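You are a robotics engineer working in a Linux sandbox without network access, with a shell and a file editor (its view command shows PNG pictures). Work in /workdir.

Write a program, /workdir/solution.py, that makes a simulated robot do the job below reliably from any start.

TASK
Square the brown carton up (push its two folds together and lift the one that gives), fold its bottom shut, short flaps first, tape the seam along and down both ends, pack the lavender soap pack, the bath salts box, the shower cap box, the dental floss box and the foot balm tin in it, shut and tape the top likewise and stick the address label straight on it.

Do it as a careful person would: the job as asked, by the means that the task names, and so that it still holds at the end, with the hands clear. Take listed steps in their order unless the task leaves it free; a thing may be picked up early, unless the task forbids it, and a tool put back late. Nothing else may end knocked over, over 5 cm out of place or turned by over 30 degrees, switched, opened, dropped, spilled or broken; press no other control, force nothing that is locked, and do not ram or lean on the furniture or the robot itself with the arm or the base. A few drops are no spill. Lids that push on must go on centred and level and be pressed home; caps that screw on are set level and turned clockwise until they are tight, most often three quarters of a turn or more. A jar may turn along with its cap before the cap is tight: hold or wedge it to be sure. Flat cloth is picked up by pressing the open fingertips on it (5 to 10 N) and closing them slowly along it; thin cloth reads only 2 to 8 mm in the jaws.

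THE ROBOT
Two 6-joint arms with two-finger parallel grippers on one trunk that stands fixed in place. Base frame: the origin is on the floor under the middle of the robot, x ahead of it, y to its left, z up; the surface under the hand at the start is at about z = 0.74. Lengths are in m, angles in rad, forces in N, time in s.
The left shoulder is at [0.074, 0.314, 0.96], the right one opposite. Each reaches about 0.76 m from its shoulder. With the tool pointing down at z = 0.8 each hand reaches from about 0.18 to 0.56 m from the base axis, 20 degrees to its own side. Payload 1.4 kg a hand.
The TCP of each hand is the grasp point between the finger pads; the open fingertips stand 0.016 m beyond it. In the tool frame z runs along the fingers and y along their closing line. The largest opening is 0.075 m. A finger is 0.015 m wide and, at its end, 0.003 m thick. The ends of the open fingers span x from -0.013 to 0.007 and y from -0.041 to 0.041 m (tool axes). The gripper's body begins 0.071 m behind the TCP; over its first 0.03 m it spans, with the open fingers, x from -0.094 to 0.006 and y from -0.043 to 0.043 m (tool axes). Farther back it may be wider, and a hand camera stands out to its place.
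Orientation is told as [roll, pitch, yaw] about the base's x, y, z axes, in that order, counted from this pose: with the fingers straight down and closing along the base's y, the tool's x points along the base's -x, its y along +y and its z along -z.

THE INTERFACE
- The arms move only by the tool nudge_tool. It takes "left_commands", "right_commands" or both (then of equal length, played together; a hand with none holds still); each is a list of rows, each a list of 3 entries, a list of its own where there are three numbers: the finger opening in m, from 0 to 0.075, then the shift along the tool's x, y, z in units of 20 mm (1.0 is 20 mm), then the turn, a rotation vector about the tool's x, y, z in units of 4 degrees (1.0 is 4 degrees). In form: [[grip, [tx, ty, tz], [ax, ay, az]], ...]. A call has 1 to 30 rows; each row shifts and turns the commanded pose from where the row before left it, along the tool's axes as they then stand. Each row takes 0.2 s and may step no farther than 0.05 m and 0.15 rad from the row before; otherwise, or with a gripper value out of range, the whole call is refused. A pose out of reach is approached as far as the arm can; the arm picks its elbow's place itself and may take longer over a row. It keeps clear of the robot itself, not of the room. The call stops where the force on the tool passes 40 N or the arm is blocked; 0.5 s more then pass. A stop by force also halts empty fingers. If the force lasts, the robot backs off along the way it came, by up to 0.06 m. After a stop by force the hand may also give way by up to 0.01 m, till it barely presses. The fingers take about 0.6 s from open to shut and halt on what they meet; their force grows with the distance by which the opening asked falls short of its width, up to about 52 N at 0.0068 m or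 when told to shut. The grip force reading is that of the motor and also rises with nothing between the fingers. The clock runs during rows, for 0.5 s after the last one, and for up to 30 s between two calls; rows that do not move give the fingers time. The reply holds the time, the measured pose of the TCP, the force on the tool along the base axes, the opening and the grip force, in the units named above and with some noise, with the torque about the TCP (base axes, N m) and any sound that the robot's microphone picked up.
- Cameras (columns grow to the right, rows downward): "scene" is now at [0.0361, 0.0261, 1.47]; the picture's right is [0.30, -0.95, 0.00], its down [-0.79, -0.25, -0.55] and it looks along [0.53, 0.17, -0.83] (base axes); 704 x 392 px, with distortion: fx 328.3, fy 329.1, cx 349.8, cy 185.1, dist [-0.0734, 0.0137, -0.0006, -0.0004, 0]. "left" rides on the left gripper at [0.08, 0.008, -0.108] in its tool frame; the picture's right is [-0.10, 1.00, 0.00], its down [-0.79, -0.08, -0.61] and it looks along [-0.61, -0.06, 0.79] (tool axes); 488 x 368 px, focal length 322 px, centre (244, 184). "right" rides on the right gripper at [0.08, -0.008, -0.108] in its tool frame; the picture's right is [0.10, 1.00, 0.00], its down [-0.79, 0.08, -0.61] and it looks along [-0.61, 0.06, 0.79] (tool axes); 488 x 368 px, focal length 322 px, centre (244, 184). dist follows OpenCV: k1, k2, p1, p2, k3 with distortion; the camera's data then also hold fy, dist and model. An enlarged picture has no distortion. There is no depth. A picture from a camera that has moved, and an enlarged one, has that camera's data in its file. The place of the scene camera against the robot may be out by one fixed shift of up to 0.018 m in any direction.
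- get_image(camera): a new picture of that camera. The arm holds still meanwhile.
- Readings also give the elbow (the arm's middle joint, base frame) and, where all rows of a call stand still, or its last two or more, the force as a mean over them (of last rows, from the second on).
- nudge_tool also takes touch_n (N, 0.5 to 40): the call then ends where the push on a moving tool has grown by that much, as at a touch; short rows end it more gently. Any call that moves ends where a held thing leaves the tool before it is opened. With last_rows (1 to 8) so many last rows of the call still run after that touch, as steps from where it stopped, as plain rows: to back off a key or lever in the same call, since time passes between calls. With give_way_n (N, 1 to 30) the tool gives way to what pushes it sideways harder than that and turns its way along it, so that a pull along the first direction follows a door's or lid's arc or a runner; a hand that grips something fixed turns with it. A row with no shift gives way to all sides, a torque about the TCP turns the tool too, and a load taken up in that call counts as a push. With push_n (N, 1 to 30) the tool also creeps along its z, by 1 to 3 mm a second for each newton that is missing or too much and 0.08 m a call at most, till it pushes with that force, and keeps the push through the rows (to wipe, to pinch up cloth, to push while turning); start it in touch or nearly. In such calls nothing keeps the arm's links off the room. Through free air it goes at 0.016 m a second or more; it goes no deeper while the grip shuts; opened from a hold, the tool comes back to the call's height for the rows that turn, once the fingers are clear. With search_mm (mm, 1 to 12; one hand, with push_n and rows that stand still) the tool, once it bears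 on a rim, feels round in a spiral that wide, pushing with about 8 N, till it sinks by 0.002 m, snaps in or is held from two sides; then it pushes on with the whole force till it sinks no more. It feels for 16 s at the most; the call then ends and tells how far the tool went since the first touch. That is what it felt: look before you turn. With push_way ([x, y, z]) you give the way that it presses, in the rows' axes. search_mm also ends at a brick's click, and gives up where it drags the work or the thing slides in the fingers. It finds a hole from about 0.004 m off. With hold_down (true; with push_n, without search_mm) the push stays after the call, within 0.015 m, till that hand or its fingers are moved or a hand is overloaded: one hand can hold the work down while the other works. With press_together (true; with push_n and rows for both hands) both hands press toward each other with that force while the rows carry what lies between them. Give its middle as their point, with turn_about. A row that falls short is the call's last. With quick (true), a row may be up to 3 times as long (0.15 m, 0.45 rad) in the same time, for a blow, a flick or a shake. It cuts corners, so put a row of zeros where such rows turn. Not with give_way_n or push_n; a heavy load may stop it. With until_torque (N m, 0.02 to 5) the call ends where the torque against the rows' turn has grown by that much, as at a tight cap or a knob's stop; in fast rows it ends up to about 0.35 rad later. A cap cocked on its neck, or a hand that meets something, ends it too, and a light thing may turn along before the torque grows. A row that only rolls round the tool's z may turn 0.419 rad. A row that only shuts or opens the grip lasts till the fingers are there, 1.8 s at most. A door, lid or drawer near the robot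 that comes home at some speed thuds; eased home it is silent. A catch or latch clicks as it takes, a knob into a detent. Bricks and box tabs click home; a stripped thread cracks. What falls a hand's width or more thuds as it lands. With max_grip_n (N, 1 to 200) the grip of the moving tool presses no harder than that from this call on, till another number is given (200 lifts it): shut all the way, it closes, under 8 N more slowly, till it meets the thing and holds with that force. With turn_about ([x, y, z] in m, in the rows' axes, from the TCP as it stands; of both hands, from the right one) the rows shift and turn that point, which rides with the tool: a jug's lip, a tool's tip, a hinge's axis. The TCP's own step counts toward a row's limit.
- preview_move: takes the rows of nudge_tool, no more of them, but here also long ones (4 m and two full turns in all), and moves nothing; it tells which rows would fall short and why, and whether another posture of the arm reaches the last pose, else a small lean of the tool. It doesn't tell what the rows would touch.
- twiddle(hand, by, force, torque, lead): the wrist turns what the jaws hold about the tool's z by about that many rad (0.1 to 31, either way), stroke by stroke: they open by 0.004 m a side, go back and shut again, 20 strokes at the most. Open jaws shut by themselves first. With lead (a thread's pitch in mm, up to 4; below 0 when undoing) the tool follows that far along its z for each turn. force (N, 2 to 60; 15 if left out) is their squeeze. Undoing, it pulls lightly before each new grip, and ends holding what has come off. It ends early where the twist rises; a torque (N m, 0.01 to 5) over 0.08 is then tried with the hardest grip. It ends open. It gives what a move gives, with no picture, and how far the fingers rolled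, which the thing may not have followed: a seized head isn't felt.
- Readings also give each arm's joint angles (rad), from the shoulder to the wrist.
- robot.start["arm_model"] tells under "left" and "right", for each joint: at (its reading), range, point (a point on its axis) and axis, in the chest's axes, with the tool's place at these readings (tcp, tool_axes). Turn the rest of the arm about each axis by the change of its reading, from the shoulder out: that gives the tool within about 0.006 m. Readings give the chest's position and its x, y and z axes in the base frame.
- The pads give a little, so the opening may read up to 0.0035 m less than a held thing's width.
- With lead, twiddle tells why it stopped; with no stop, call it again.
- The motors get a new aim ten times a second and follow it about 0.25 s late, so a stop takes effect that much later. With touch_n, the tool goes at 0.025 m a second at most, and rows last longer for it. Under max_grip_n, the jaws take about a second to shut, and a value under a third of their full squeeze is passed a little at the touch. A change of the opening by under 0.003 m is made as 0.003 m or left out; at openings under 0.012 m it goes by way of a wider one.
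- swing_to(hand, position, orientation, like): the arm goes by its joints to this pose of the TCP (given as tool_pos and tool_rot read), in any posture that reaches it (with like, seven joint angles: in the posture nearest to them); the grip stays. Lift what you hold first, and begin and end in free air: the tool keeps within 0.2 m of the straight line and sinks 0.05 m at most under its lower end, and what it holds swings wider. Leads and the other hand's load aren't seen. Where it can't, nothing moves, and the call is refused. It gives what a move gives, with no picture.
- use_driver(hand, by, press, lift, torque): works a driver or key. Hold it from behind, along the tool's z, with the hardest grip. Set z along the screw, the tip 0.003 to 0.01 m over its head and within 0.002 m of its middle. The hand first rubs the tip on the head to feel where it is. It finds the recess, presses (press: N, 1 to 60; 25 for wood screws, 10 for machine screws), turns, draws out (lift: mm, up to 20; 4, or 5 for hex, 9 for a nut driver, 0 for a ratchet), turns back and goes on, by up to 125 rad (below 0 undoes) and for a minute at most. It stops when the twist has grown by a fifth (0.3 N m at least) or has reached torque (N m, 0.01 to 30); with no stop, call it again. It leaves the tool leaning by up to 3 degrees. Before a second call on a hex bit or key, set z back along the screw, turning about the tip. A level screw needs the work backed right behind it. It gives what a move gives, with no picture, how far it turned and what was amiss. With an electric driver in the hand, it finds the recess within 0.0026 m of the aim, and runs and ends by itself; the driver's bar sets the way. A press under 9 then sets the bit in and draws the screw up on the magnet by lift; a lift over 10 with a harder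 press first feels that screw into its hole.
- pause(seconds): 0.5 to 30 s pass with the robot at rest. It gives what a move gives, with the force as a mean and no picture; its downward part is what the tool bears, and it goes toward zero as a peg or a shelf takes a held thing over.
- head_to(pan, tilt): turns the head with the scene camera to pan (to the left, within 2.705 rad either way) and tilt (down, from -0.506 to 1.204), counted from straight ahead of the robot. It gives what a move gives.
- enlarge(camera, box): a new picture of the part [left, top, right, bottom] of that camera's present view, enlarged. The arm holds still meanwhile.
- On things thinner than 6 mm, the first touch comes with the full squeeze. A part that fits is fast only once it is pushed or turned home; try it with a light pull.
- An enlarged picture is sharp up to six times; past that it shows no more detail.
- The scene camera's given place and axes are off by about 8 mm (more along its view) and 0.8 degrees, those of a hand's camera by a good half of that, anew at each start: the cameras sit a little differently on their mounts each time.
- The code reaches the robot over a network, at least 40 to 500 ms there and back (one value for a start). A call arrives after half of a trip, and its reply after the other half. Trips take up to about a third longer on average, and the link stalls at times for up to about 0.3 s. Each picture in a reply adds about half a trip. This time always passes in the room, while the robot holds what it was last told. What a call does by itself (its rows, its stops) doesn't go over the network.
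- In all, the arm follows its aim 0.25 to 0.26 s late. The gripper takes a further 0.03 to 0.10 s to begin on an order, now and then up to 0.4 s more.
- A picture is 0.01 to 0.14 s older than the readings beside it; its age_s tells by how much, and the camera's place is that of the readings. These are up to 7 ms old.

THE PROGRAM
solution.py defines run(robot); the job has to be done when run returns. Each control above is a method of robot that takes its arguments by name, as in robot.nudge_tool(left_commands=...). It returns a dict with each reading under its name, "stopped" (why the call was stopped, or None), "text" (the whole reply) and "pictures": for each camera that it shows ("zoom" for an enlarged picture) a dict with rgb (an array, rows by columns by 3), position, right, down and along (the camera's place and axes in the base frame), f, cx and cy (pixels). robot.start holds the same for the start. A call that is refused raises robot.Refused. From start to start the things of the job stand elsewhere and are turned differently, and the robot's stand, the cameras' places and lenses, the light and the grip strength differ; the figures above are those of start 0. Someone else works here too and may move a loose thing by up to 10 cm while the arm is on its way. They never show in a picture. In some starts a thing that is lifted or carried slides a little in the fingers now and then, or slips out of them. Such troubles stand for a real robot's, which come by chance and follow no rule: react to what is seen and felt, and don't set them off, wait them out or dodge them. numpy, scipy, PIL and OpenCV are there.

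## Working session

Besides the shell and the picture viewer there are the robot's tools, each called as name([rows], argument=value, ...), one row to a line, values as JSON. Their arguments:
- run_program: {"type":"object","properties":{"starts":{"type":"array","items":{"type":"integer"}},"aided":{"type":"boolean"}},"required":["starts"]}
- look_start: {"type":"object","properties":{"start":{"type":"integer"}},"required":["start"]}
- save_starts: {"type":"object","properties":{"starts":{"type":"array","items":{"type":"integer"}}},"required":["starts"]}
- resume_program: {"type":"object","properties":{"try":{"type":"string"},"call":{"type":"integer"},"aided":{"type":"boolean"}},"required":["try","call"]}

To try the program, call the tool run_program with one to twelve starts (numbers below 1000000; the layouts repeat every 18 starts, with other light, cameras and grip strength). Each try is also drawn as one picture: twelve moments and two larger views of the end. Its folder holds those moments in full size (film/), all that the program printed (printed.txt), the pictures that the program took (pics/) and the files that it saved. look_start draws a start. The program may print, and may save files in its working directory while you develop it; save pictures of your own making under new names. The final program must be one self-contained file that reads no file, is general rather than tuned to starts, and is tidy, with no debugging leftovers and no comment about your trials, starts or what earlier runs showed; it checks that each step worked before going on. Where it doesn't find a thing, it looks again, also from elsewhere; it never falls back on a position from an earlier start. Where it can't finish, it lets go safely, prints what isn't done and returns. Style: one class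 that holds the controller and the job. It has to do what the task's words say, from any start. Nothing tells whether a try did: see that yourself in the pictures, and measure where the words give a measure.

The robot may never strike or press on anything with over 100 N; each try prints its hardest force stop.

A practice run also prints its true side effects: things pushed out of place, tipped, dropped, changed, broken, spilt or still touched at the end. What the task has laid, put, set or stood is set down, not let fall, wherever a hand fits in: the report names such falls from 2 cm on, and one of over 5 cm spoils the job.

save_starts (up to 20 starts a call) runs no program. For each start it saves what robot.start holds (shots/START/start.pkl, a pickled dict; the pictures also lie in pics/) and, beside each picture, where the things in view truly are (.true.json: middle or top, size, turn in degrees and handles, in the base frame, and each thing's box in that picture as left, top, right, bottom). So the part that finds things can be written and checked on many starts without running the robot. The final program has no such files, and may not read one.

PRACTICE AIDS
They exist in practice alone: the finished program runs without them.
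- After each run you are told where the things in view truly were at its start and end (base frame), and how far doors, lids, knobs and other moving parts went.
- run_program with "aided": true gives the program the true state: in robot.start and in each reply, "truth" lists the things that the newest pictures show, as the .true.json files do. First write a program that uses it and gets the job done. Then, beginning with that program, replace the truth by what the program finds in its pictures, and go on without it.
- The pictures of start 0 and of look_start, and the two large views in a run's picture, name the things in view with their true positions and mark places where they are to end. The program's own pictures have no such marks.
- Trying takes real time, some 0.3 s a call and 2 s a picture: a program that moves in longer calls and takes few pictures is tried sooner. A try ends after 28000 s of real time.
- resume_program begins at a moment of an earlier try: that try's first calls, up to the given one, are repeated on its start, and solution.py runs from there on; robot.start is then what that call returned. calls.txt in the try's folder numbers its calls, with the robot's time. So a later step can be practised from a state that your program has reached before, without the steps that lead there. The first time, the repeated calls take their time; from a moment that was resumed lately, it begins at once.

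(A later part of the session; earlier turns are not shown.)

```bash
cd /workdir && cat src/b_motion.py src/c_vision.py
```

```text
class Packer:
    """Controls the two arms and does the packing job."""

    def __init__(self, robot):
        self.robot = robot
        self.state = dict(robot.start)
        self.random = np.random.default_rng(0)
        self.room = {'robot': [block((-.2, -.41, .855), (.15, .41, .895)), block((-.1, -.05, .89), (.05, .05, 1.55))],
                     'table': [block((-1, -2, 0), (2, 2, TABLE))]}
        self.opening = {hand: self.state[hand + '_grip_width'] for hand in HANDS}
        self.held, self.load = dict.fromkeys(HANDS), dict.fromkeys(HANDS)
        self.errors = {'scene': np.zeros(6), 'left': np.zeros(12), 'right': np.zeros(12)}
        self.mounts = {hand: inv(self.read_pose(hand)) @ camera_pose(self.state['pictures'][hand]) for hand in HANDS}
        self.aim, self.command, self.lead = {}, {}, {hand: np.zeros(6) for hand in HANDS}
        for hand in HANDS:
            self.restart(hand)

    # ---------------------------------------------------------------- arm control

    def read_pose(self, hand):
        axes = Rotation.from_euler('xyz', self.state[hand + '_tool_rot']).as_matrix() @ DOWN
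        return pose(self.state[hand + '_tool_pos'], axes)

    def joint_error(self, hand):
        """How far the links truly stand from what the motors read: fixed offsets and the first joint's play."""
        return self.errors[hand][:6] - vec(0.6 * self.lead[hand][0], 0, 0, 0, 0, 0)

    def joints(self, hand):
        return inverse(hand, self.read_pose(hand))[0] + self.joint_error(hand)

    def tool(self, hand):
        return forward(hand, self.joints(hand))

    def tip(self, hand):
        return apply(self.tool(hand), Z * TIP)

    def aimed(self, hand):
        return forward(hand, self.aim[hand])

    def force(self, hand, point=Z * TIP):
        """The force on a point of the tool, from how far each joint is bent away from its command."""
        q = inverse(hand, self.read_pose(hand))[0]
        points, axes, tcp, R = chain(hand, q)
        bent = q - inverse(hand, self.command[hand])[0] + self.lead[hand] + bend_for(hand, q, self.load[hand])
        levers = np.cross(axes, tcp + R @ point - points) / (STIFFNESS * FRICTION_LEAD)[:, None]
        return np.linalg.lstsq(levers, bent / FRICTION_LEAD, rcond=None)[0]

    def restart(self, hand):
        """Takes the measured pose as the commanded one, as the robot does after a stop."""
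        self.command[hand] = self.read_pose(hand)
        self.aim[hand], self.lead[hand] = self.joints(hand), np.zeros(6)

    def rows_for(self, hand, steps):
        """Rows for steps of (joint angles, opening, force to push with), with friction and load fed forward."""
        rows = []
        for q, opening, push in steps:
            change = q - self.aim[hand]
            self.lead[hand] = np.clip(self.lead[hand] + 6 * change, -FRICTION_LEAD, FRICTION_LEAD)
            bend = bend_for(hand, q, push) + bend_for(hand, q, self.load[hand])
            motors = q - self.joint_error(hand) + self.lead[hand] + bend
            goal = forward(hand, np.clip(motors, Q_MIN + 0.01, Q_MAX - 0.01))
            parts = []
            for T in line(self.command[hand], goal, 0.049, 0.148):
                step = inv(self.command[hand]) @ T
                parts.append([float(opening), (step[:3, 3] / 0.02).tolist(),
                              (rotvec(step[:3, :3]) / (4 * DEG)).tolist()])
                self.command[hand] = T
            rows.append(parts)
            self.aim[hand], self.opening[hand] = q, opening
        return rows

    def play(self, steps, **options):
        """Plays joint steps for one hand or both together. Tells whether it went through without a stop."""
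        count = max(map(len, steps.values()))
        parts = {hand: self.rows_for(hand, s + s[-1:] * (count - len(s))) for hand, s in steps.items()}
        self.dcheck()
        rows = {hand: [] for hand in steps}
        for k in range(count):
            longest = max(len(parts[hand][k]) for hand in steps)
            for hand in steps:
                part = parts[hand][k]
                rows[hand] += part + [[part[-1][0], [0, 0, 0], [0, 0, 0]]] * (longest - len(part))
        for first in range(0, max(map(len, rows.values())), 30):
            commands = {hand + '_commands': r[first:first + 30] for hand, r in rows.items()}
            self.state.update(self.robot.nudge_tool(**commands, **options))
            if self.state['stopped']:
                for hand in HANDS:
                    self.restart(hand)
                return False
        return True

    def steps(self, hand, poses, opening=None, push=None):
        q, margin = inverse(hand, np.array(poses))
        if margin.min() < -0.15:
            raise Trouble(f'the {hand} hand cannot reach that far')
        pushes = push if np.ndim(push) == 2 else [push] * len(q)
        return [(one, self.opening[hand] if opening is None else opening, push) for one, push in zip(q, pushes)]

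    def follow(self, hand, poses, opening=None, push=None, **options):
        return self.play({hand: self.steps(hand, poses, opening, push)}, **options)

    def grip(self, hand, opening, **options):
        self.follow(hand, [self.aimed(hand)] * 2, opening, **options)

    def move(self, hand, goal, step=0.02, opening=None, push=None, **options):
        """Moves one hand in a straight line."""
        return self.follow(hand, line(self.aimed(hand), goal, step), opening, push, **options)

    # ---------------------------------------------------------------- way finding

    def clearance(self, hand, q, ignore=(), opening=None, other=True, more=(), held=None):
        """Least distance of the arm at joint angles (..., 6) from the room, from more blocks and from the other arm."""
        centres, radii = arm_balls(hand, q, self.opening[hand] if opening is None else opening,
                                   self.held[hand] if held is None else held)
        centres, least = centres.astype(np.float32), np.full(centres.shape[:-2], 1.0)
        if 'tips' in ignore:
            centres, radii = np.delete(centres, FINGERTIPS, -2), np.delete(radii, FINGERTIPS)
        for name, blocks in {**self.room, 'more': more}.items():
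            first = 4 if name == 'robot' else 0
            for obstacle in () if name in ignore else blocks:
                least = np.minimum(least, (block_distance(obstacle, centres[..., first:, :]) - radii[first:]).min(-1))
        least = np.minimum(least, ball_gap(centres[..., 14:, :], radii[14:], centres[..., :8, :], radii[:8]) + 0.01)
        if other is not False:
            mate = OTHER[hand]
            theirs = arm_balls(mate, self.aim[mate] if other is True else other, self.opening[mate], self.held[mate])
            least = np.minimum(least, ball_gap(centres, radii, *theirs) - 0.01)
        return least

    def rate(self, hand, ways, ignore=('tips',), push=None, **options):
        """How much room each of some ways (..., poses, 4, 4) leaves: to obstacles, and to joint limits (a tenth)."""
        q, margin = inverse(hand, ways)
        room = np.minimum(margin / 10, self.clearance(hand, q, ignore, **options))
        if push is not None:
            q = q + bend_for(hand, q, push)
            limits = np.minimum(q - Q_MIN, Q_MAX - q).min(-1) / 10
            options.update(more=(), held=np.empty((0, 4)))
            room = np.minimum(np.minimum(room, limits), self.clearance(hand, q, set(self.room) - {'robot'}, **options))
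        return room.min(-1)

    def free_space(self, points, ignore=()):
        """How far points (..., poses, n, 3) stay from the things on the table."""
        return np.min([block_distance(obstacle, points).min((-1, -2)) for name, blocks in self.room.items()
                       for obstacle in blocks if name != 'table' and name not in ignore], 0)

    def search(self, rating, ranges, enough=-np.inf):
        """The numbers within their ranges that rate best, and that rate. It tries anew while that is not enough.

        Clouds of random trials move toward their best members and shrink; the worse half is dropped now and then.
        """
        low, high = np.array(ranges, float).T
        best, best_rate = None, -np.inf

        def rated(trials):
            nonlocal best, best_rate
            numbers = low + trials.reshape(-1, len(low)) * (high - low)
            rates = rating(*numbers.T[..., None])
            if rates.max() > best_rate:
                best, best_rate = numbers[rates.argmax()], rates.max()
            return rates.reshape(trials.shape[:-1])

        for _ in range(3):
            trials = self.random.random((3, 192, len(low)))
            middles = np.vstack(trials)[np.argsort(-np.concatenate([rated(part) for part in trials]))[:12], None]
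            spreads = np.full(middles.shape, 0.18)
            for k in range(6 + len(low)):
                size = 192 // len(middles)
                trials = np.clip(middles + spreads * self.random.normal(size=(len(middles), size, len(low))), 0, 1)
                rates = rated(trials)
                elite = np.take_along_axis(trials, np.argsort(-rates)[:, :size // 5, None], 1)
                weights = np.log((size // 5 + 0.5) / np.arange(1, size // 5 + 1))[None]
                weights /= weights.sum()
                spreads = np.sqrt(0.6 * spreads ** 2 + 0.4 * weights @ (elite - middles) ** 2)
                middles = weights @ elite
                if (k + 1) % (2 + len(low) // 6) == 0:
                    kept = np.argsort(-rates.max(1))[:max(len(middles) // 2, 1)]
                    middles, spreads = middles[kept], spreads[kept]
            if best_rate >= enough:
                break
        return best, best_rate

    def plan(self, hand, goal, ignore=(), gap=0.025):
        """A way through joint space that keeps clear of everything (two trees grown toward each other)."""
        start = self.aim[hand]
        ends = np.array([start, goal])
        end_gaps = np.minimum(self.clearance(hand, ends, ignore), gap) - 0.002
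        weights = vec(1, 1, 0.8, 0.5, 0.4, 0.3)

        def free(a, b):
            count = int(np.abs((b - a) * weights).max() / 0.02) + 2
            q = np.linspace(a, b, count)
            away = np.abs((q[:, None] - ends) * weights).max(-1)
            needed = np.minimum((end_gaps + 0.08 * away).min(-1), gap)
            return all((self.clearance(hand, q[i::3], ignore) >= needed[i::3]).all() for i in range(min(3, count)))

        if free(start, goal):
            return [start, goal]
        trees = [([start], [None]), ([goal], [None])]
        low = np.maximum(ends.min(0) - 0.9, Q_MIN + vec(.1, .1, .5, .1, .1, .1))
        high = np.minimum(ends.max(0) + 0.9, Q_MAX - 0.1)

        def nearest(tree, q):
            return int(np.linalg.norm((np.array(tree[0]) - q) * weights, axis=1).argmin())

        def branch(tree, i):
            return [] if i is None else branch(tree, tree[1][i]) + [tree[0][i]]

        for attempt in range(3000):
            tree, mate = trees[attempt % 2], trees[1 - attempt % 2]
            wish = self.random.uniform(low, high)
            i = nearest(tree, wish)
            reach = wish - tree[0][i]
            new = tree[0][i] + reach * min(1, self.random.uniform(0.05, 0.4) / np.linalg.norm(reach * weights))
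            if not free(tree[0][i], new):
                continue
            tree[0].append(new)
            tree[1].append(i)
            j = nearest(mate, new)
            if free(new, mate[0][j]):
                way = branch(tree, len(tree[0]) - 1) + branch(mate, j)[::-1]
                way = way[::-1] if attempt % 2 else way
                for _ in range(25):
                    if len(way) > 2:
                        a, b = sorted(self.random.choice(len(way) - 1, 2, replace=False))
                        p, q = (way[k] + (way[k + 1] - way[k]) * self.random.random() for k in (a, b))
                        if free(p, q):
                            way = way[:a + 1] + [p, q] + way[b + 1:]
                return way
        raise Trouble(f'there is no free way for the {hand} arm')

    def travel(self, hand, goal, opening=None, ignore=(), pace=1.0):
        """Takes the hand to a pose through free air."""
        q, margin = inverse(hand, goal)
        if margin < 0:
            raise Trouble(f'the {hand} hand cannot reach that far')
        opening = self.opening[hand] if opening is None else opening
        self.opening[hand] = max(opening, self.opening[hand])
        self.room['carton'] = self.panels()
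        way = self.plan(hand, q, ignore)
        del self.room['carton']
        fine = np.vstack([np.linspace(a, b, 40) for a, b in zip(way, way[1:])])
        _, _, tcp, R = chain(hand, fine)
        rows = np.r_[0, np.cumsum(np.maximum(np.linalg.norm(np.diff(tcp, axis=0), axis=1) / 0.04,
                                             np.linalg.norm(np.diff(R, axis=0), axis=(1, 2)) / 0.18))] / pace
        marks = rows[-1] - np.r_[np.linspace(rows[-1], 1, int(rows[-1]) + 1)[1:], 0.4, 0.1, 0]
        path = np.column_stack([np.interp(marks, rows, column) for column in fine.T])
        if not self.play({hand: [(one, opening, None) for one in path]}):
            raise Trouble(f'the {hand} arm met something on its way')

    # ---------------------------------------------------------------- pictures

    def camera_of(self, picture, errors=None):
        """Where a picture's camera truly was, given the errors of the joints and of the mounts."""
        errors, hand = self.errors if errors is None else errors, picture['hand']
        if hand is None:
            T = picture['given']
            return pose(T[:3, 3] + errors['scene'][:3], from_rotvec(errors['scene'][3:]) @ T[:3, :3])
        mount = pose(errors[hand][6:9], from_rotvec(errors[hand][9:]))
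        return forward(hand, picture['joints'] + errors[hand][:6]) @ picture['given'] @ mount

    def prepare(self, raw, hand):
        picture = {key: raw[key] for key in ('f', 'cx', 'cy')}
        rgb = raw['rgb'].astype(np.float32)
        picture.update(rgb=rgb, hand=hand, given=camera_pose(raw), card=card_map(rgb), warm=rgb[..., 0] - rgb[..., 2])
        if hand:
            picture['joints'] = self.joints(hand) - self.errors[hand][:6]
            picture['given'] = inv(self.read_pose(hand)) @ picture['given']
        picture['pose'] = self.camera_of(picture)
        clear = np.pad(np.ones(np.array(rgb.shape[:2]) - 2, np.float32), 1)
        ring = np.column_stack([np.cos(np.arange(12) * np.pi / 6), np.sin(np.arange(12) * np.pi / 6)])
        for arm in HANDS:
            centres, radii = arm_balls(arm, self.joints(arm), self.state[arm + '_grip_width'], self.held[arm])
            seen = apply(inv(picture['pose']), centres)
            sizes = (radii + (0.005 if arm == hand else 0.009)) * np.linalg.norm(seen, axis=1) / seen[:, 2] ** 2
            discs = project(picture, centres)[:, None] + picture['f'] * sizes[:, None, None] * ring
            groups = [range(0, 4), range(4, 10), range(10, 14), range(14, 17), range(17, 20)] * (arm != hand)
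            groups += [range(20, 28), range(28, 41), range(41, 54)] + [[i] for i in range(54, len(radii))]
            for group in groups:
                group = [i for i in group if seen[i, 2] > max(radii[i], 0.45 * np.linalg.norm(seen[i]))]
                if group:
                    hull = cv2.convexHull(np.clip(discs[group].reshape(-1, 2), -9999, 9999).astype(np.int32))
                    cv2.fillConvexPoly(clear, hull, 0)
        picture['clear'] = clear
        return picture

    def hand_picture(self, hand):
        self.state.update(self.robot.get_image(camera=hand))
        return self.prepare(self.state['pictures'][hand], hand)

    def point_head(self, point):
        way = point - vec(0.03, 0, 1.47)
        self.state.update(self.robot.head_to(pan=float(np.arctan2(way[1], way[0])),
                                             tilt=float(min(1.2, np.arctan2(-way[2], np.hypot(*way[:2]))))))
        raw = self.robot.get_image(camera='scene')['pictures']['scene']
        self.overview = self.prepare(raw, None)

    def scene_picture(self, point=None, radius=0.25):
        """An undistorted picture of the scene camera: all of it, or what lies round a point."""
        size = vec(*self.overview['rgb'].shape[1::-1])
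        middle, half = size / 2, size / 2
        if point is not None:
            distance = np.linalg.norm(point - self.overview['pose'][:3, 3])
            half = np.minimum(self.overview['f'] * radius / distance * vec(1.3, 1), half)
            middle = np.clip(project(self.overview, point), half, size - half)
        box = [int(v) for v in np.r_[middle - half, middle + half]]
        self.state.update(self.robot.enlarge(camera='scene', box=box))
        return self.prepare(self.state['pictures']['zoom'], None)

    def fit_outline(self, pictures, model, x, spread, reaches=(16, 10, 6, 3, 3), cameras=None):
        """Fits x so that the outline of the blocks model(x) lies on the edges of card in the pictures.

        spread is the expected error of x. Gives x and, for each picture, the share of the outline that was found.
        """
        guess, spread = np.array(x, float), np.array(spread, float)
        scaled, shares = np.zeros(len(guess)), [0] * len(pictures)

        def views(x):
            return [{**p, 'pose': cameras(p, x)} for p in pictures] if cameras else pictures

        for reach in reaches:
            x = guess + scaled * spread
            blocks, found = model(x), []
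            for k, picture in enumerate(views(x)):
                numbers, points, normals, pixels = outline(picture, blocks)
                offsets, good = find_edges(picture, pixels, normals, reach)
                visible = sample(picture['clear'], pixels[:, None] + normals[:, None] * vec(-4, 4)[:, None]).min(1)
                shares[k] = (good & (np.abs(offsets) < 2)).sum() / max((visible > 0.99).sum(), 20)
                found.append([a[good] for a in (numbers, points, normals, pixels + normals * offsets[:, None])])
            width = max(1.0, reach / 4)

            def residuals(scaled):
                x = guess + scaled * spread
                frames, parts = np.array([T for T, _ in model(x)]), [scaled]
                for picture, (numbers, points, normals, targets) in zip(views(x), found):
                    world = np.einsum('nij,nj->ni', frames[numbers, :3, :3], points) + frames[numbers, :3, 3]
                    miss = ((project(picture, world) - targets) * normals).sum(1) / width
                    parts.append(0.4 * np.sign(miss) * np.sqrt(np.log1p(miss ** 2)))
                return np.concatenate(parts)

            scaled = least_squares(residuals, scaled, max_nfev=8, diff_step=None).x
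        return guess + scaled * spread, shares

    def survey(self, pictures, shift=(0.01, 0.01, 0), turn=(0, 0, 4), shear=0, flaps=0, reaches=(20, 12, 6, 3, 3)):
        """Corrects the carton's place, turn (base axes), shear and flaps, each known to within the given spread."""
        spread = np.r_[shift, turn, shear, (np.zeros((2, 4)) + flaps).ravel()]
        free, known = spread > 0, np.r_[np.zeros(6), self.shear, self.flaps.ravel()]

        def state(x):
            full = known.copy()
            full[free] = x
            frame = pose(place(self.carton) + full[:3], from_rotvec(full[3:6] * DEG) @ self.carton[:3, :3])
            return frame, full[6], full[7:].reshape(2, 4)

        def model(x):
            frame, *shape = state(x)
            return placed(frame, carton_panels(*shape))

        x, shares = self.fit_outline(pictures, model, known[free], spread[free], reaches)
        self.carton, self.shear, self.flaps = state(x)
        print('!survey', r1(place(self.carton)), r1([yaw_of(self.carton), self.shear], 1), r1(self.flaps, 1), r1(shares, 100),'front',r1(place(self.carton@wall_frame(self.shear,0)@moved(0,-CARD/2,0))))
        return min(shares)

    # ---------------------------------------------------------------- calibration

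    def looking(self, hand, point, azimuth, tilt, spin, distance):
        """The tool pose from which the hand's camera sees a point above the fingers, looking in a given way."""
        camera = pose(point) @ leaning(azimuth, tilt, spin) @ moved(0, 0, TIP - distance) @ spun(X, -14)
        return camera @ inv(self.mounts[hand])

    def viewpoints(self, hand, point, count):
        """Well spread joint angles from which the hand's camera sees a point above the fingers."""
        draw = self.random.uniform((-130, 0, 0, 0.34), (130, 50, 360, 0.44), (600, 4)).T
        q, margin = inverse(hand, self.looking(hand, point, *draw))
        q = q[margin > 0.15]
        q = q[self.clearance(hand, q) > 0.05]
        chosen = [self.aim[hand]]
        while len(chosen) <= min(count, len(q)):
            chosen.append(q[np.linalg.norm((q[:, None] - chosen) * vec(2, 2, 2, 1, 1, 0.6), axis=2).min(1).argmax()])
        return sorted(chosen[1:], key=lambda one: one[5])

    def calibrate(self):
        """Finds the errors of the joints and of the cameras from pictures of the flat carton."""
        middle = place(self.carton)
        panels, pictures = carton_panels(FLAT), [self.scene_picture(middle, 0.24)]
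        for hand in HANDS:
            for q in self.viewpoints(hand, middle, 6):
                self.travel(hand, forward(hand, q))
                pictures.append(self.hand_picture(hand))
            self.park(hand)

        def errors(x):
            return {'scene': x[3:9], 'left': x[9:21], 'right': x[21:33]}

        def model(x):
            return placed(lying(*x[:3]), panels)

        arm = [0.015] * 3 + [0.025] * 3 + [0.004] * 3 + [0.008] * 3
        start = np.r_[self.carton[:2, 3], yaw_of(self.carton), np.zeros(30)]
        x, shares = self.fit_outline(pictures, model, start, [0.02, 0.02, 2.3] + [0.01] * 3 + [0.012] * 3 + arm * 2,
                                     (34, 24, 14, 8, 4, 3), lambda p, x: self.camera_of(p, errors(x)))
        self.carton, self.errors = lying(*x[:3]), errors(x)
        self.overview['pose'] = self.camera_of(self.overview)
        for hand in HANDS:
            self.aim[hand] = self.aim[hand] + self.errors[hand][:6]
        return shares

    def park(self, *hands):
        for hand in hands:
            rest = moved(0.25, 0.42 * SIDE[hand], 1.0) @ leaning(25 * SIDE[hand], 5)
            if np.linalg.norm(place(self.aimed(hand)) - place(rest)) > 0.02:
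                self.travel(hand, rest)

    def look_over(self, shear=0, flaps=0, lean=0):
        """Takes both arms out of the view and finds the standing carton anew."""
        self.park(*HANDS)
        share = self.survey([self.scene_picture(place(self.carton), 0.24)], (0.012, 0.012, 0), (lean, lean, 5), shear,
                            [np.zeros(4) + flaps, np.zeros(4)], (30, 20, 12, 6, 3, 3))
        self.rep('seen',0)
        if share < 0.6:
            raise Trouble('the carton is not where it should be')
```

```bash
cd /workdir && cat src/d_square.py src/e_fold.py
```

```text
    # ---------------------------------------------------------------- squaring the carton up

    def panels(self):
        return placed(self.carton, carton_panels(self.shear, self.flaps))

    def under_hinge(self):
        """The table under the middle of the flat carton's back flap's hinge: y away from its edge, z up."""
        middle = place(self.carton @ flap_frame(FLAT, BACK, 0))
        return flat_pose(*middle[:2], yaw_of(self.carton))

    def raise_flap(self):
        """Pinches the back flap between a fingertip at its hinge and one at its edge, and bends it up."""
        frame = self.under_hinge()

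        def contact(side, opening):
            return vec(0.003, -np.sign(side) * opening / 2, TIP)

        def pinch(along, side, skew, roll, opening=0.071):
            rolled = frame @ moved(0, 0, 0.008) @ spun(-X, roll) @ moved(along, -0.0052, 0.0036 - 0.04 * along)
            tool = spun(X, 7) @ leaning(90 + 90 * np.sign(side), skew)
            return rolled @ tool @ pose(Z * TIP - contact(side, opening))

        def rating(along, side, skew, roll):
            room = self.rate('right', pinch(along, side, skew, roll * vec(0, 0.5, 1)), push=-20 * Z, opening=OPEN)
            return np.minimum(room, 0.006) * 1e4 + roll[:, 0] - 0.1 * np.abs(skew[:, 0] - 15)

        (along, side, skew, roll), rate = self.search(rating, [(-0.01, 0.055), (-1, 1), (0, 30), (25, 60)])
        print('!pinch', r1([along]), r1([side, skew, roll, rate], 1))
        start, press = pinch(along, side, skew, 0, OPEN), np.r_[-20 * Z, contact(side, 0.071)]
        self.travel('right', raised(start, 0.025), OPEN)
        self.follow('right', raised(start, vec(0.018, 0.011, 0.006, 0.003, 0.001, 0)))
        self.move('right', start, push=np.r_[-20 * Z, contact(side, OPEN)])
        self.move('right', pinch(along, side, skew, 0), opening=0.064, push=press, max_grip_n=12)
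        self.play({'right': [step for angle in np.r_[np.linspace(3, roll, int(roll / 3)), [roll] * 10] for step in
                             self.steps('right', [pinch(along, side, skew, angle)],
                                        push=np.r_[press, -frame[:3, 0] * angle / 150])]})
        self.rep('roll',0)
        self.move('right', self.aimed('right'), opening=OPEN, max_grip_n=200)
        self.move('right', raised(pinch(along, side, skew, 0.6 * roll, OPEN), 0.035))
        self.flaps[UPPER, BACK] = -0.55 * (roll - 9)
        self.survey([self.scene_picture(place(self.carton), 0.24)])

    def scoop(self, along, side, skew, lean):
        """The tool at the raised back flap for a given opening, and the depth to which it takes the flap."""
        rest = -self.flaps[UPPER, BACK] * DEG
        edge = vec(-FLAP * np.cos(rest) - 0.002, 0.0087 + FLAP * np.sin(rest))
        lowest = 0.0105 + 0.008 * np.abs(np.sin(skew * DEG))
        depth = np.minimum((edge[1] - lowest) / np.cos(lean * DEG), 0.03)
        frame = self.under_hinge() @ moved(-along, *edge) @ spun(X, lean)

        def tool(opening, short=0.0, above=0.0):
            return frame @ moved(0, opening / 2 - short, above - depth) @ leaning(90 + 90 * np.sign(side), skew)

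        return tool, depth

    def holds(self, values, grips):
        """The carton's frame and the hands' poses for values of (x, y, yaw, tilt, lift, shear, front, back flap)."""
        carton, shear = standing(*values[:5]), values[5]
        return carton, {hand: carton @ flap_frame(shear, wall, values[6 + wall // 2]) @ grips[hand]
                        for hand, wall in (('left', FRONT), ('right', BACK))}

    def plan_squaring(self):
        """Chooses the two grips and the way of the carton from lying flat to standing, bent well past square."""
        lying_at = [*place(self.carton)[:2], yaw_of(self.carton), 0, 0, FLAT, 0]

        def layout(along, side, skew, lean, left_along, left_side, left_skew, x, y, yaw, tilt, gap, turn, more, splay):
            tool, depth = self.scoop(along, side, skew, lean)
            grips = {'right': flap_grip(along, depth, -side, skew),
                     'left': flap_grip(left_along, 0.026, left_side, left_skew)}
            last = yaw + turn + more
            keys = [lying_at + [lean - 90], [x, y, yaw, tilt, 0, FLAT, 0, -gap],
                    [x, y, yaw + turn, 90, 0.015, 50, -splay, -splay],
                    [*self.bench[:2], last, 90, 0.015, OVERBEND, -splay, -splay],
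                    [*self.bench[:2], last + wrap(self.bench[2] - last, 180), 90, 0.01, 90, -splay, -splay]]
            return tool, grips, keys

        def rating(*choice):
            tool, grips, keys = layout(*choice)
            values = glide(keys, (3, 2, 2, 2))
            carton, poses = self.holds(values, grips)
            flaps = placed(carton, carton_panels(values[5], [[values[6], 0, values[7], 0], [0] * 4])[4:8])
            shared = [(T[:, 2:], half) for T, half in flaps]
            right = inverse('right', poses['right'][:, 2:])[0]
            return np.min([
                self.rate('right', tool(0.05, 0.009, vec(0, 0.045)), opening=0.05, other=False),
                self.rate('right', poses['right'], (), opening=0, other=False, more=flaps[:2] + flaps[3:]),
                self.rate('left', poses['left'][:, 2:], (), opening=0, other=right, more=shared[1:]),
                self.rate('left', poses['left'][:, 2:3] @ moved(0, 0, vec(0, -0.05)), (), opening=0.045, more=[(T[:, :1], half) for T, half in shared[1:]],
                          other=right[:, :1]),
                self.free_space(carton_points(carton, values[5])) - 0.01], 0)

        self.opening['right'] = 0
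        x, y = place(self.carton)[:2]
        least_lean = max(20, 57 + self.flaps[UPPER, BACK])
        choice, rate = self.search(rating, [(-0.085, -0.02), (-1, 1), (-30, 30), (least_lean, 60),
                                            (0.045, 0.09), (-1, 1), (-25, 25), (0.3, 0.5), (y - 0.12, y + 0.12),
                                            (-150, -40), (40, 80), (35, 60), (-70, 20), (-110, 0), (0, 20)], 0.008)
        self.opening['right'] = OPEN
        print('!plan', r1(choice[[0, 4, 7, 8]]), r1(choice[[1, 5]] > 0, 1), r1(choice[[2, 3, 6, 9, 10, 11, 12, 13, 14]], 1), r1([rate]))
        return layout(*choice)

    def shear_now(self, grips):
        """The shear that follows from where the two hands hold the front and the back flap."""
        front, back = (self.tool(hand) @ inv(grips[hand]) for hand in HANDS)
        across, along = place(back) - place(front), unit(front[:3, 0] - back[:3, 0])
        return np.arctan2(np.linalg.norm(np.cross(across, along)), across @ along) / DEG

    def carry(self, values, grips, effort=0.0):
        """Both hands carry the carton through values (see holds) and shear it with an effort in N."""
        carton, poses = self.holds(values, grips)
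        way = (carton @ spun(Z, values[5]))[:, :3, 1] * np.reshape(effort, (-1, 1))
        steps = {hand: [self.steps(hand, [T], push=np.r_[-SIDE[hand] * force + 0.5 * Z, 0, 0, FLAP - 0.01])[0]
                        for T, force in zip(poses[hand], way)] for hand in HANDS}
        self.carton = carton[-1]
        return self.play(steps)

    def grip_seen(self, hand, wall):
        """How a hand holds an upper flap, by the carton's surveyed pose."""
        T = inv(self.carton @ flap_frame(self.shear, wall, self.flaps[UPPER, wall])) @ self.tool(hand)
        side, (along, _, height) = np.sign(T[0, 0]), apply(T, Z * TIP)
        skew = np.arctan2(-side * T[0, 2], -T[2, 2]) / DEG
        print('!grip', hand, r1([along, _, FLAP - height]), r1([side, skew], 1))
        return flap_grip(along, FLAP - height, side, skew)

    def square_up(self):
        self.raise_flap()
        self.rep('up',0)
        tool, grips, keys = self.plan_squaring()
        self.travel('right', tool(0.05, 0.009, 0.045), 0.05)
        self.follow('right', tool(0.05, *glide([(0.009, 0.045), (0.009, 0), (0, 0)], (6, 3))))
        self.play({'right': [self.steps('right', [tool(opening)], opening)[0] for opening in (0.042, 0.034, 0.026)]})
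        self.move('right', tool(0.018), opening=0)
        self.move('right', self.holds(glide([keys[0]] * 2, [1]), grips)[1]['right'][0], 0.008)
        self.rep('shut',0)
        carton, poses = self.holds(glide(keys[:2], [16]), grips)
        self.follow('right', poses['right'], push=np.r_[0.5 * Z, 0, 0, 0.06])
        self.carton = carton[-1]
        self.flaps[UPPER, BACK] = keys[1][7]
        self.travel('left', poses['left'][-1] @ moved(0, 0, -0.065), 0.045)
        self.survey([self.scene_picture(place(self.carton), 0.24), self.hand_picture('left')], (0.01,) * 3, (4, 4, 3),
                    0, [[0, 0, 5, 0], [0] * 4], (30, 20, 12, 6, 3, 3))
        self.rep('tilt',0)
        grips['right'] = self.grip_seen('right', BACK)
        goal = self.carton @ flap_frame(FLAT, FRONT, 0) @ grips['left']
        self.follow('left', goal @ moved(0, 0, np.linspace(-0.045, 0, 7)))
        self.grip('left', 0)
        self.rep('both',0)
        self.carry(glide(keys[1:3], [12]), grips, np.linspace(1, 2.5, 12))
        self.carry(glide(keys[2:4], [16]), grips, np.linspace(2.5, 4.5, 16))
        self.robot.pause(seconds=10)
        self.rep(round(self.shear_now(grips)))
        down = list(keys[4])
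        down[4] = -0.004
        self.carry(glide(keys[3:] + [down], (14, 3)), grips, np.r_[np.linspace(4, 0, 8), [0] * 9])
        self.rep(round(self.shear_now(grips)),0)
        self.play({hand: self.steps(hand, joined(*[self.aimed(hand)] * 3), 0.04) for hand in HANDS})
        self.play({hand: self.steps(hand, self.aimed(hand) @ moved(0, 0, np.linspace(-0.01, -0.05, 5))) for hand in HANDS})
        self.carton, self.shear = standing(*down[:3]), 90.0
        self.flaps[UPPER] = (-5, 0, -28, 0)
        self.survey([self.scene_picture(place(self.carton), 0.24)], (0.012, 0.012, 0), (0, 0, 6), 8,
                    [[6, 0, 8, 0], [0] * 4], (30, 20, 12, 6, 3, 3))
        self.rep('stands',0)

    # ---------------------------------------------------------------- folding the flaps

    def facing_walls(self, first):
        """Two opposite walls, each for the hand on whose side it lies."""
        return dict(zip(HANDS, sorted((first, first + 2),
                                      key=lambda wall: -(self.carton @ wall_frame(self.shear, wall))[1, 3])))

    def folding_rate(self, carton, *tilts):
        panels = carton_panels(90.0)
        around, angles = placed(carton, panels[:5] + panels[6:7]), vec(0, 0, 45, 90, 120, 145)
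        ways = {hand: raised(folder(carton, hand, angles, *tilts[2 * i:2 * i + 2], 0.025 * np.eye(6)[0])[1], 0.03 * np.eye(6)[0])
                for i, hand in enumerate(HANDS)}
        room = np.minimum(self.rate('left', ways['left'], opening=FOLD_OPENING, other=inverse('right', ways['right'])[0],
                                    more=around),
                          self.rate('right', ways['right'], opening=FOLD_OPENING, other=False, more=around))
        return np.minimum(room, 0.012) + 0.004 * np.abs(carton[..., 1, 0]).ravel() - 0.004

    def fold_short_flaps(self, peak):
        """Both hands push the short flaps in together, far past level, and hold them till the creases set."""
        choice = self.arrange(self.folding_rate, FOLDING_RANGES, 0.008)
        tilts = dict(zip(HANDS, choice.reshape(2, 2)))
        now, effort = dict.fromkeys(HANDS, 0.0), dict.fromkeys(HANDS, FOLD_FORCE)

        def at(hand, angle, gap=0.0):
            return folder(self.carton, hand, angle, *tilts[hand], gap)

        def sweep(angles, sizes):
            steps = {}
            for hand in HANDS:
                flaps, poses = at(hand, angles[hand])
                steps[hand] = self.steps(hand, poses, push=flaps[:, :3, 1] * sizes[hand][:, None])
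            if not self.play(steps):
                raise Trouble('the short flaps jammed')

        for hand in HANDS:
            self.travel(hand, raised(at(hand, 0.0, 0.025)[1], 0.03), FOLD_OPENING)
        self.play({hand: self.steps(hand, raised(at(hand, 0.0, vec(0.025, 0.02, 0.014, 0.008, 0.002))[1],
                                                 vec(0.015, 0, 0, 0, 0))) for hand in HANDS})
        for _ in range(10):
            angles = {hand: np.linspace(now[hand], min(now[hand] + 28, min(now.values()) + 45, peak), 6)[1:]
                      for hand in HANDS}
            sweep(angles, {hand: effort[hand] * np.clip(angles[hand] / 25, 0, 1) for hand in HANDS})
            for hand in HANDS:
                _, inward, up = apply(inv(at(hand, 0.0)[0]) @ self.tool(hand), (-0.003, 0, 0.01))
                now[hand] = min(wrap(np.arctan2(inward, up) / DEG - 82) + 90, peak)
                felt = -self.force(hand) @ at(hand, now[hand])[0][:3, 1]
                effort[hand] = np.clip(felt, 0.7 * FOLD_FORCE, 1.6 * FOLD_FORCE)
            self.rep(str(r1(list(now.values()),1)),.2*(_ in(0,2)))
            if min(now.values()) > peak - 5:
                break
        self.robot.pause(seconds=8)
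        self.rep('held',.2)
        rest = 0.68 * peak - 9
        sweep(dict.fromkeys(HANDS, np.linspace(peak, rest - 12, 10)),
              dict.fromkeys(HANDS, FOLD_FORCE * np.linspace(0.6, -0.3, 10).clip(0)))
        self.play({hand: self.steps(hand, raised(at(hand, rest - 12)[1], vec(0.02, 0.04, 0.06))) for hand in HANDS})
        self.flaps[UPPER, 1::2], self.shear = rest, 90.0
        self.look_over(2, (6, 0, 6, 0))

    def crease(self, wall):
        """Grips a long flap and bends it in, pressing the carton onto the table."""
        rest = self.flaps[UPPER, wall]
        others = [panel for i, panel in enumerate(carton_panels(self.shear, self.flaps)[:8]) if i != 4 + wall]

        def way(carton, along, side, skew, angle, shares):
            return carton @ flap_frame(self.shear, wall, rest + (angle - rest) * shares) @ flap_grip(along, GRIP_DEPTH, side, skew)

        def hand_rate(hand, carton, *choice):
            poses = way(carton, *choice, np.linspace(0, 1, 4))
            room = np.minimum(self.rate(hand, poses, (), -8 * Z, opening=0.004, other=False, more=placed(carton, others)),
                              self.rate(hand, poses[:, :3] @ moved(0, 0, -0.048), (), opening=0.036, other=False))
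            return np.minimum(room, 0.006) + 3e-4 * (choice[3][:, 0] - 78) - 1e-5 * np.abs(choice[2][:, 0])

        def rating(carton, *choice):
            return np.maximum(*(hand_rate(hand, carton, *choice) for hand in HANDS))

        choice = self.arrange(rating, [(-0.085, 0.085), (-1, 1), (-70, 70), (60, 78)], 0.003)
        hand = max(HANDS, key=lambda hand: hand_rate(hand, self.carton, *choice[:, None, None]))
        along, side, skew, angle = choice
        self.park(OTHER[hand])
        self.take_flap(hand, way(self.carton, *choice, 0.0))
        hinge = apply(inv(flap_grip(along, GRIP_DEPTH, side, skew)), (along, 0, 0))
        axis = (self.carton @ wall_frame(self.shear, wall))[:3, 0]

        def pushes(presses, torques):
            return np.array([np.r_[-press * Z, hinge, -torque * axis] for press, torque in zip(presses, torques)])

        shares = np.linspace(0, 1, 16)
        self.follow(hand, way(self.carton, *choice, shares), push=pushes([8] * 16, np.minimum(2 * shares, 0.4)))
        self.robot.pause(seconds=6)
        self.rep('bent',.2)
        self.flaps[UPPER, wall], easing = 0.68 * angle - 9, np.linspace(0.7, 0, 8)
        shares = np.linspace(1, (self.flaps[UPPER, wall] - rest) / (angle - rest), 8)
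        self.follow(hand, way(self.carton, *choice, shares), push=pushes(8 * easing, 0.4 * easing))
        self.leave_flap(hand)
        self.look_over(0, (6, 0, 6, 0))
```

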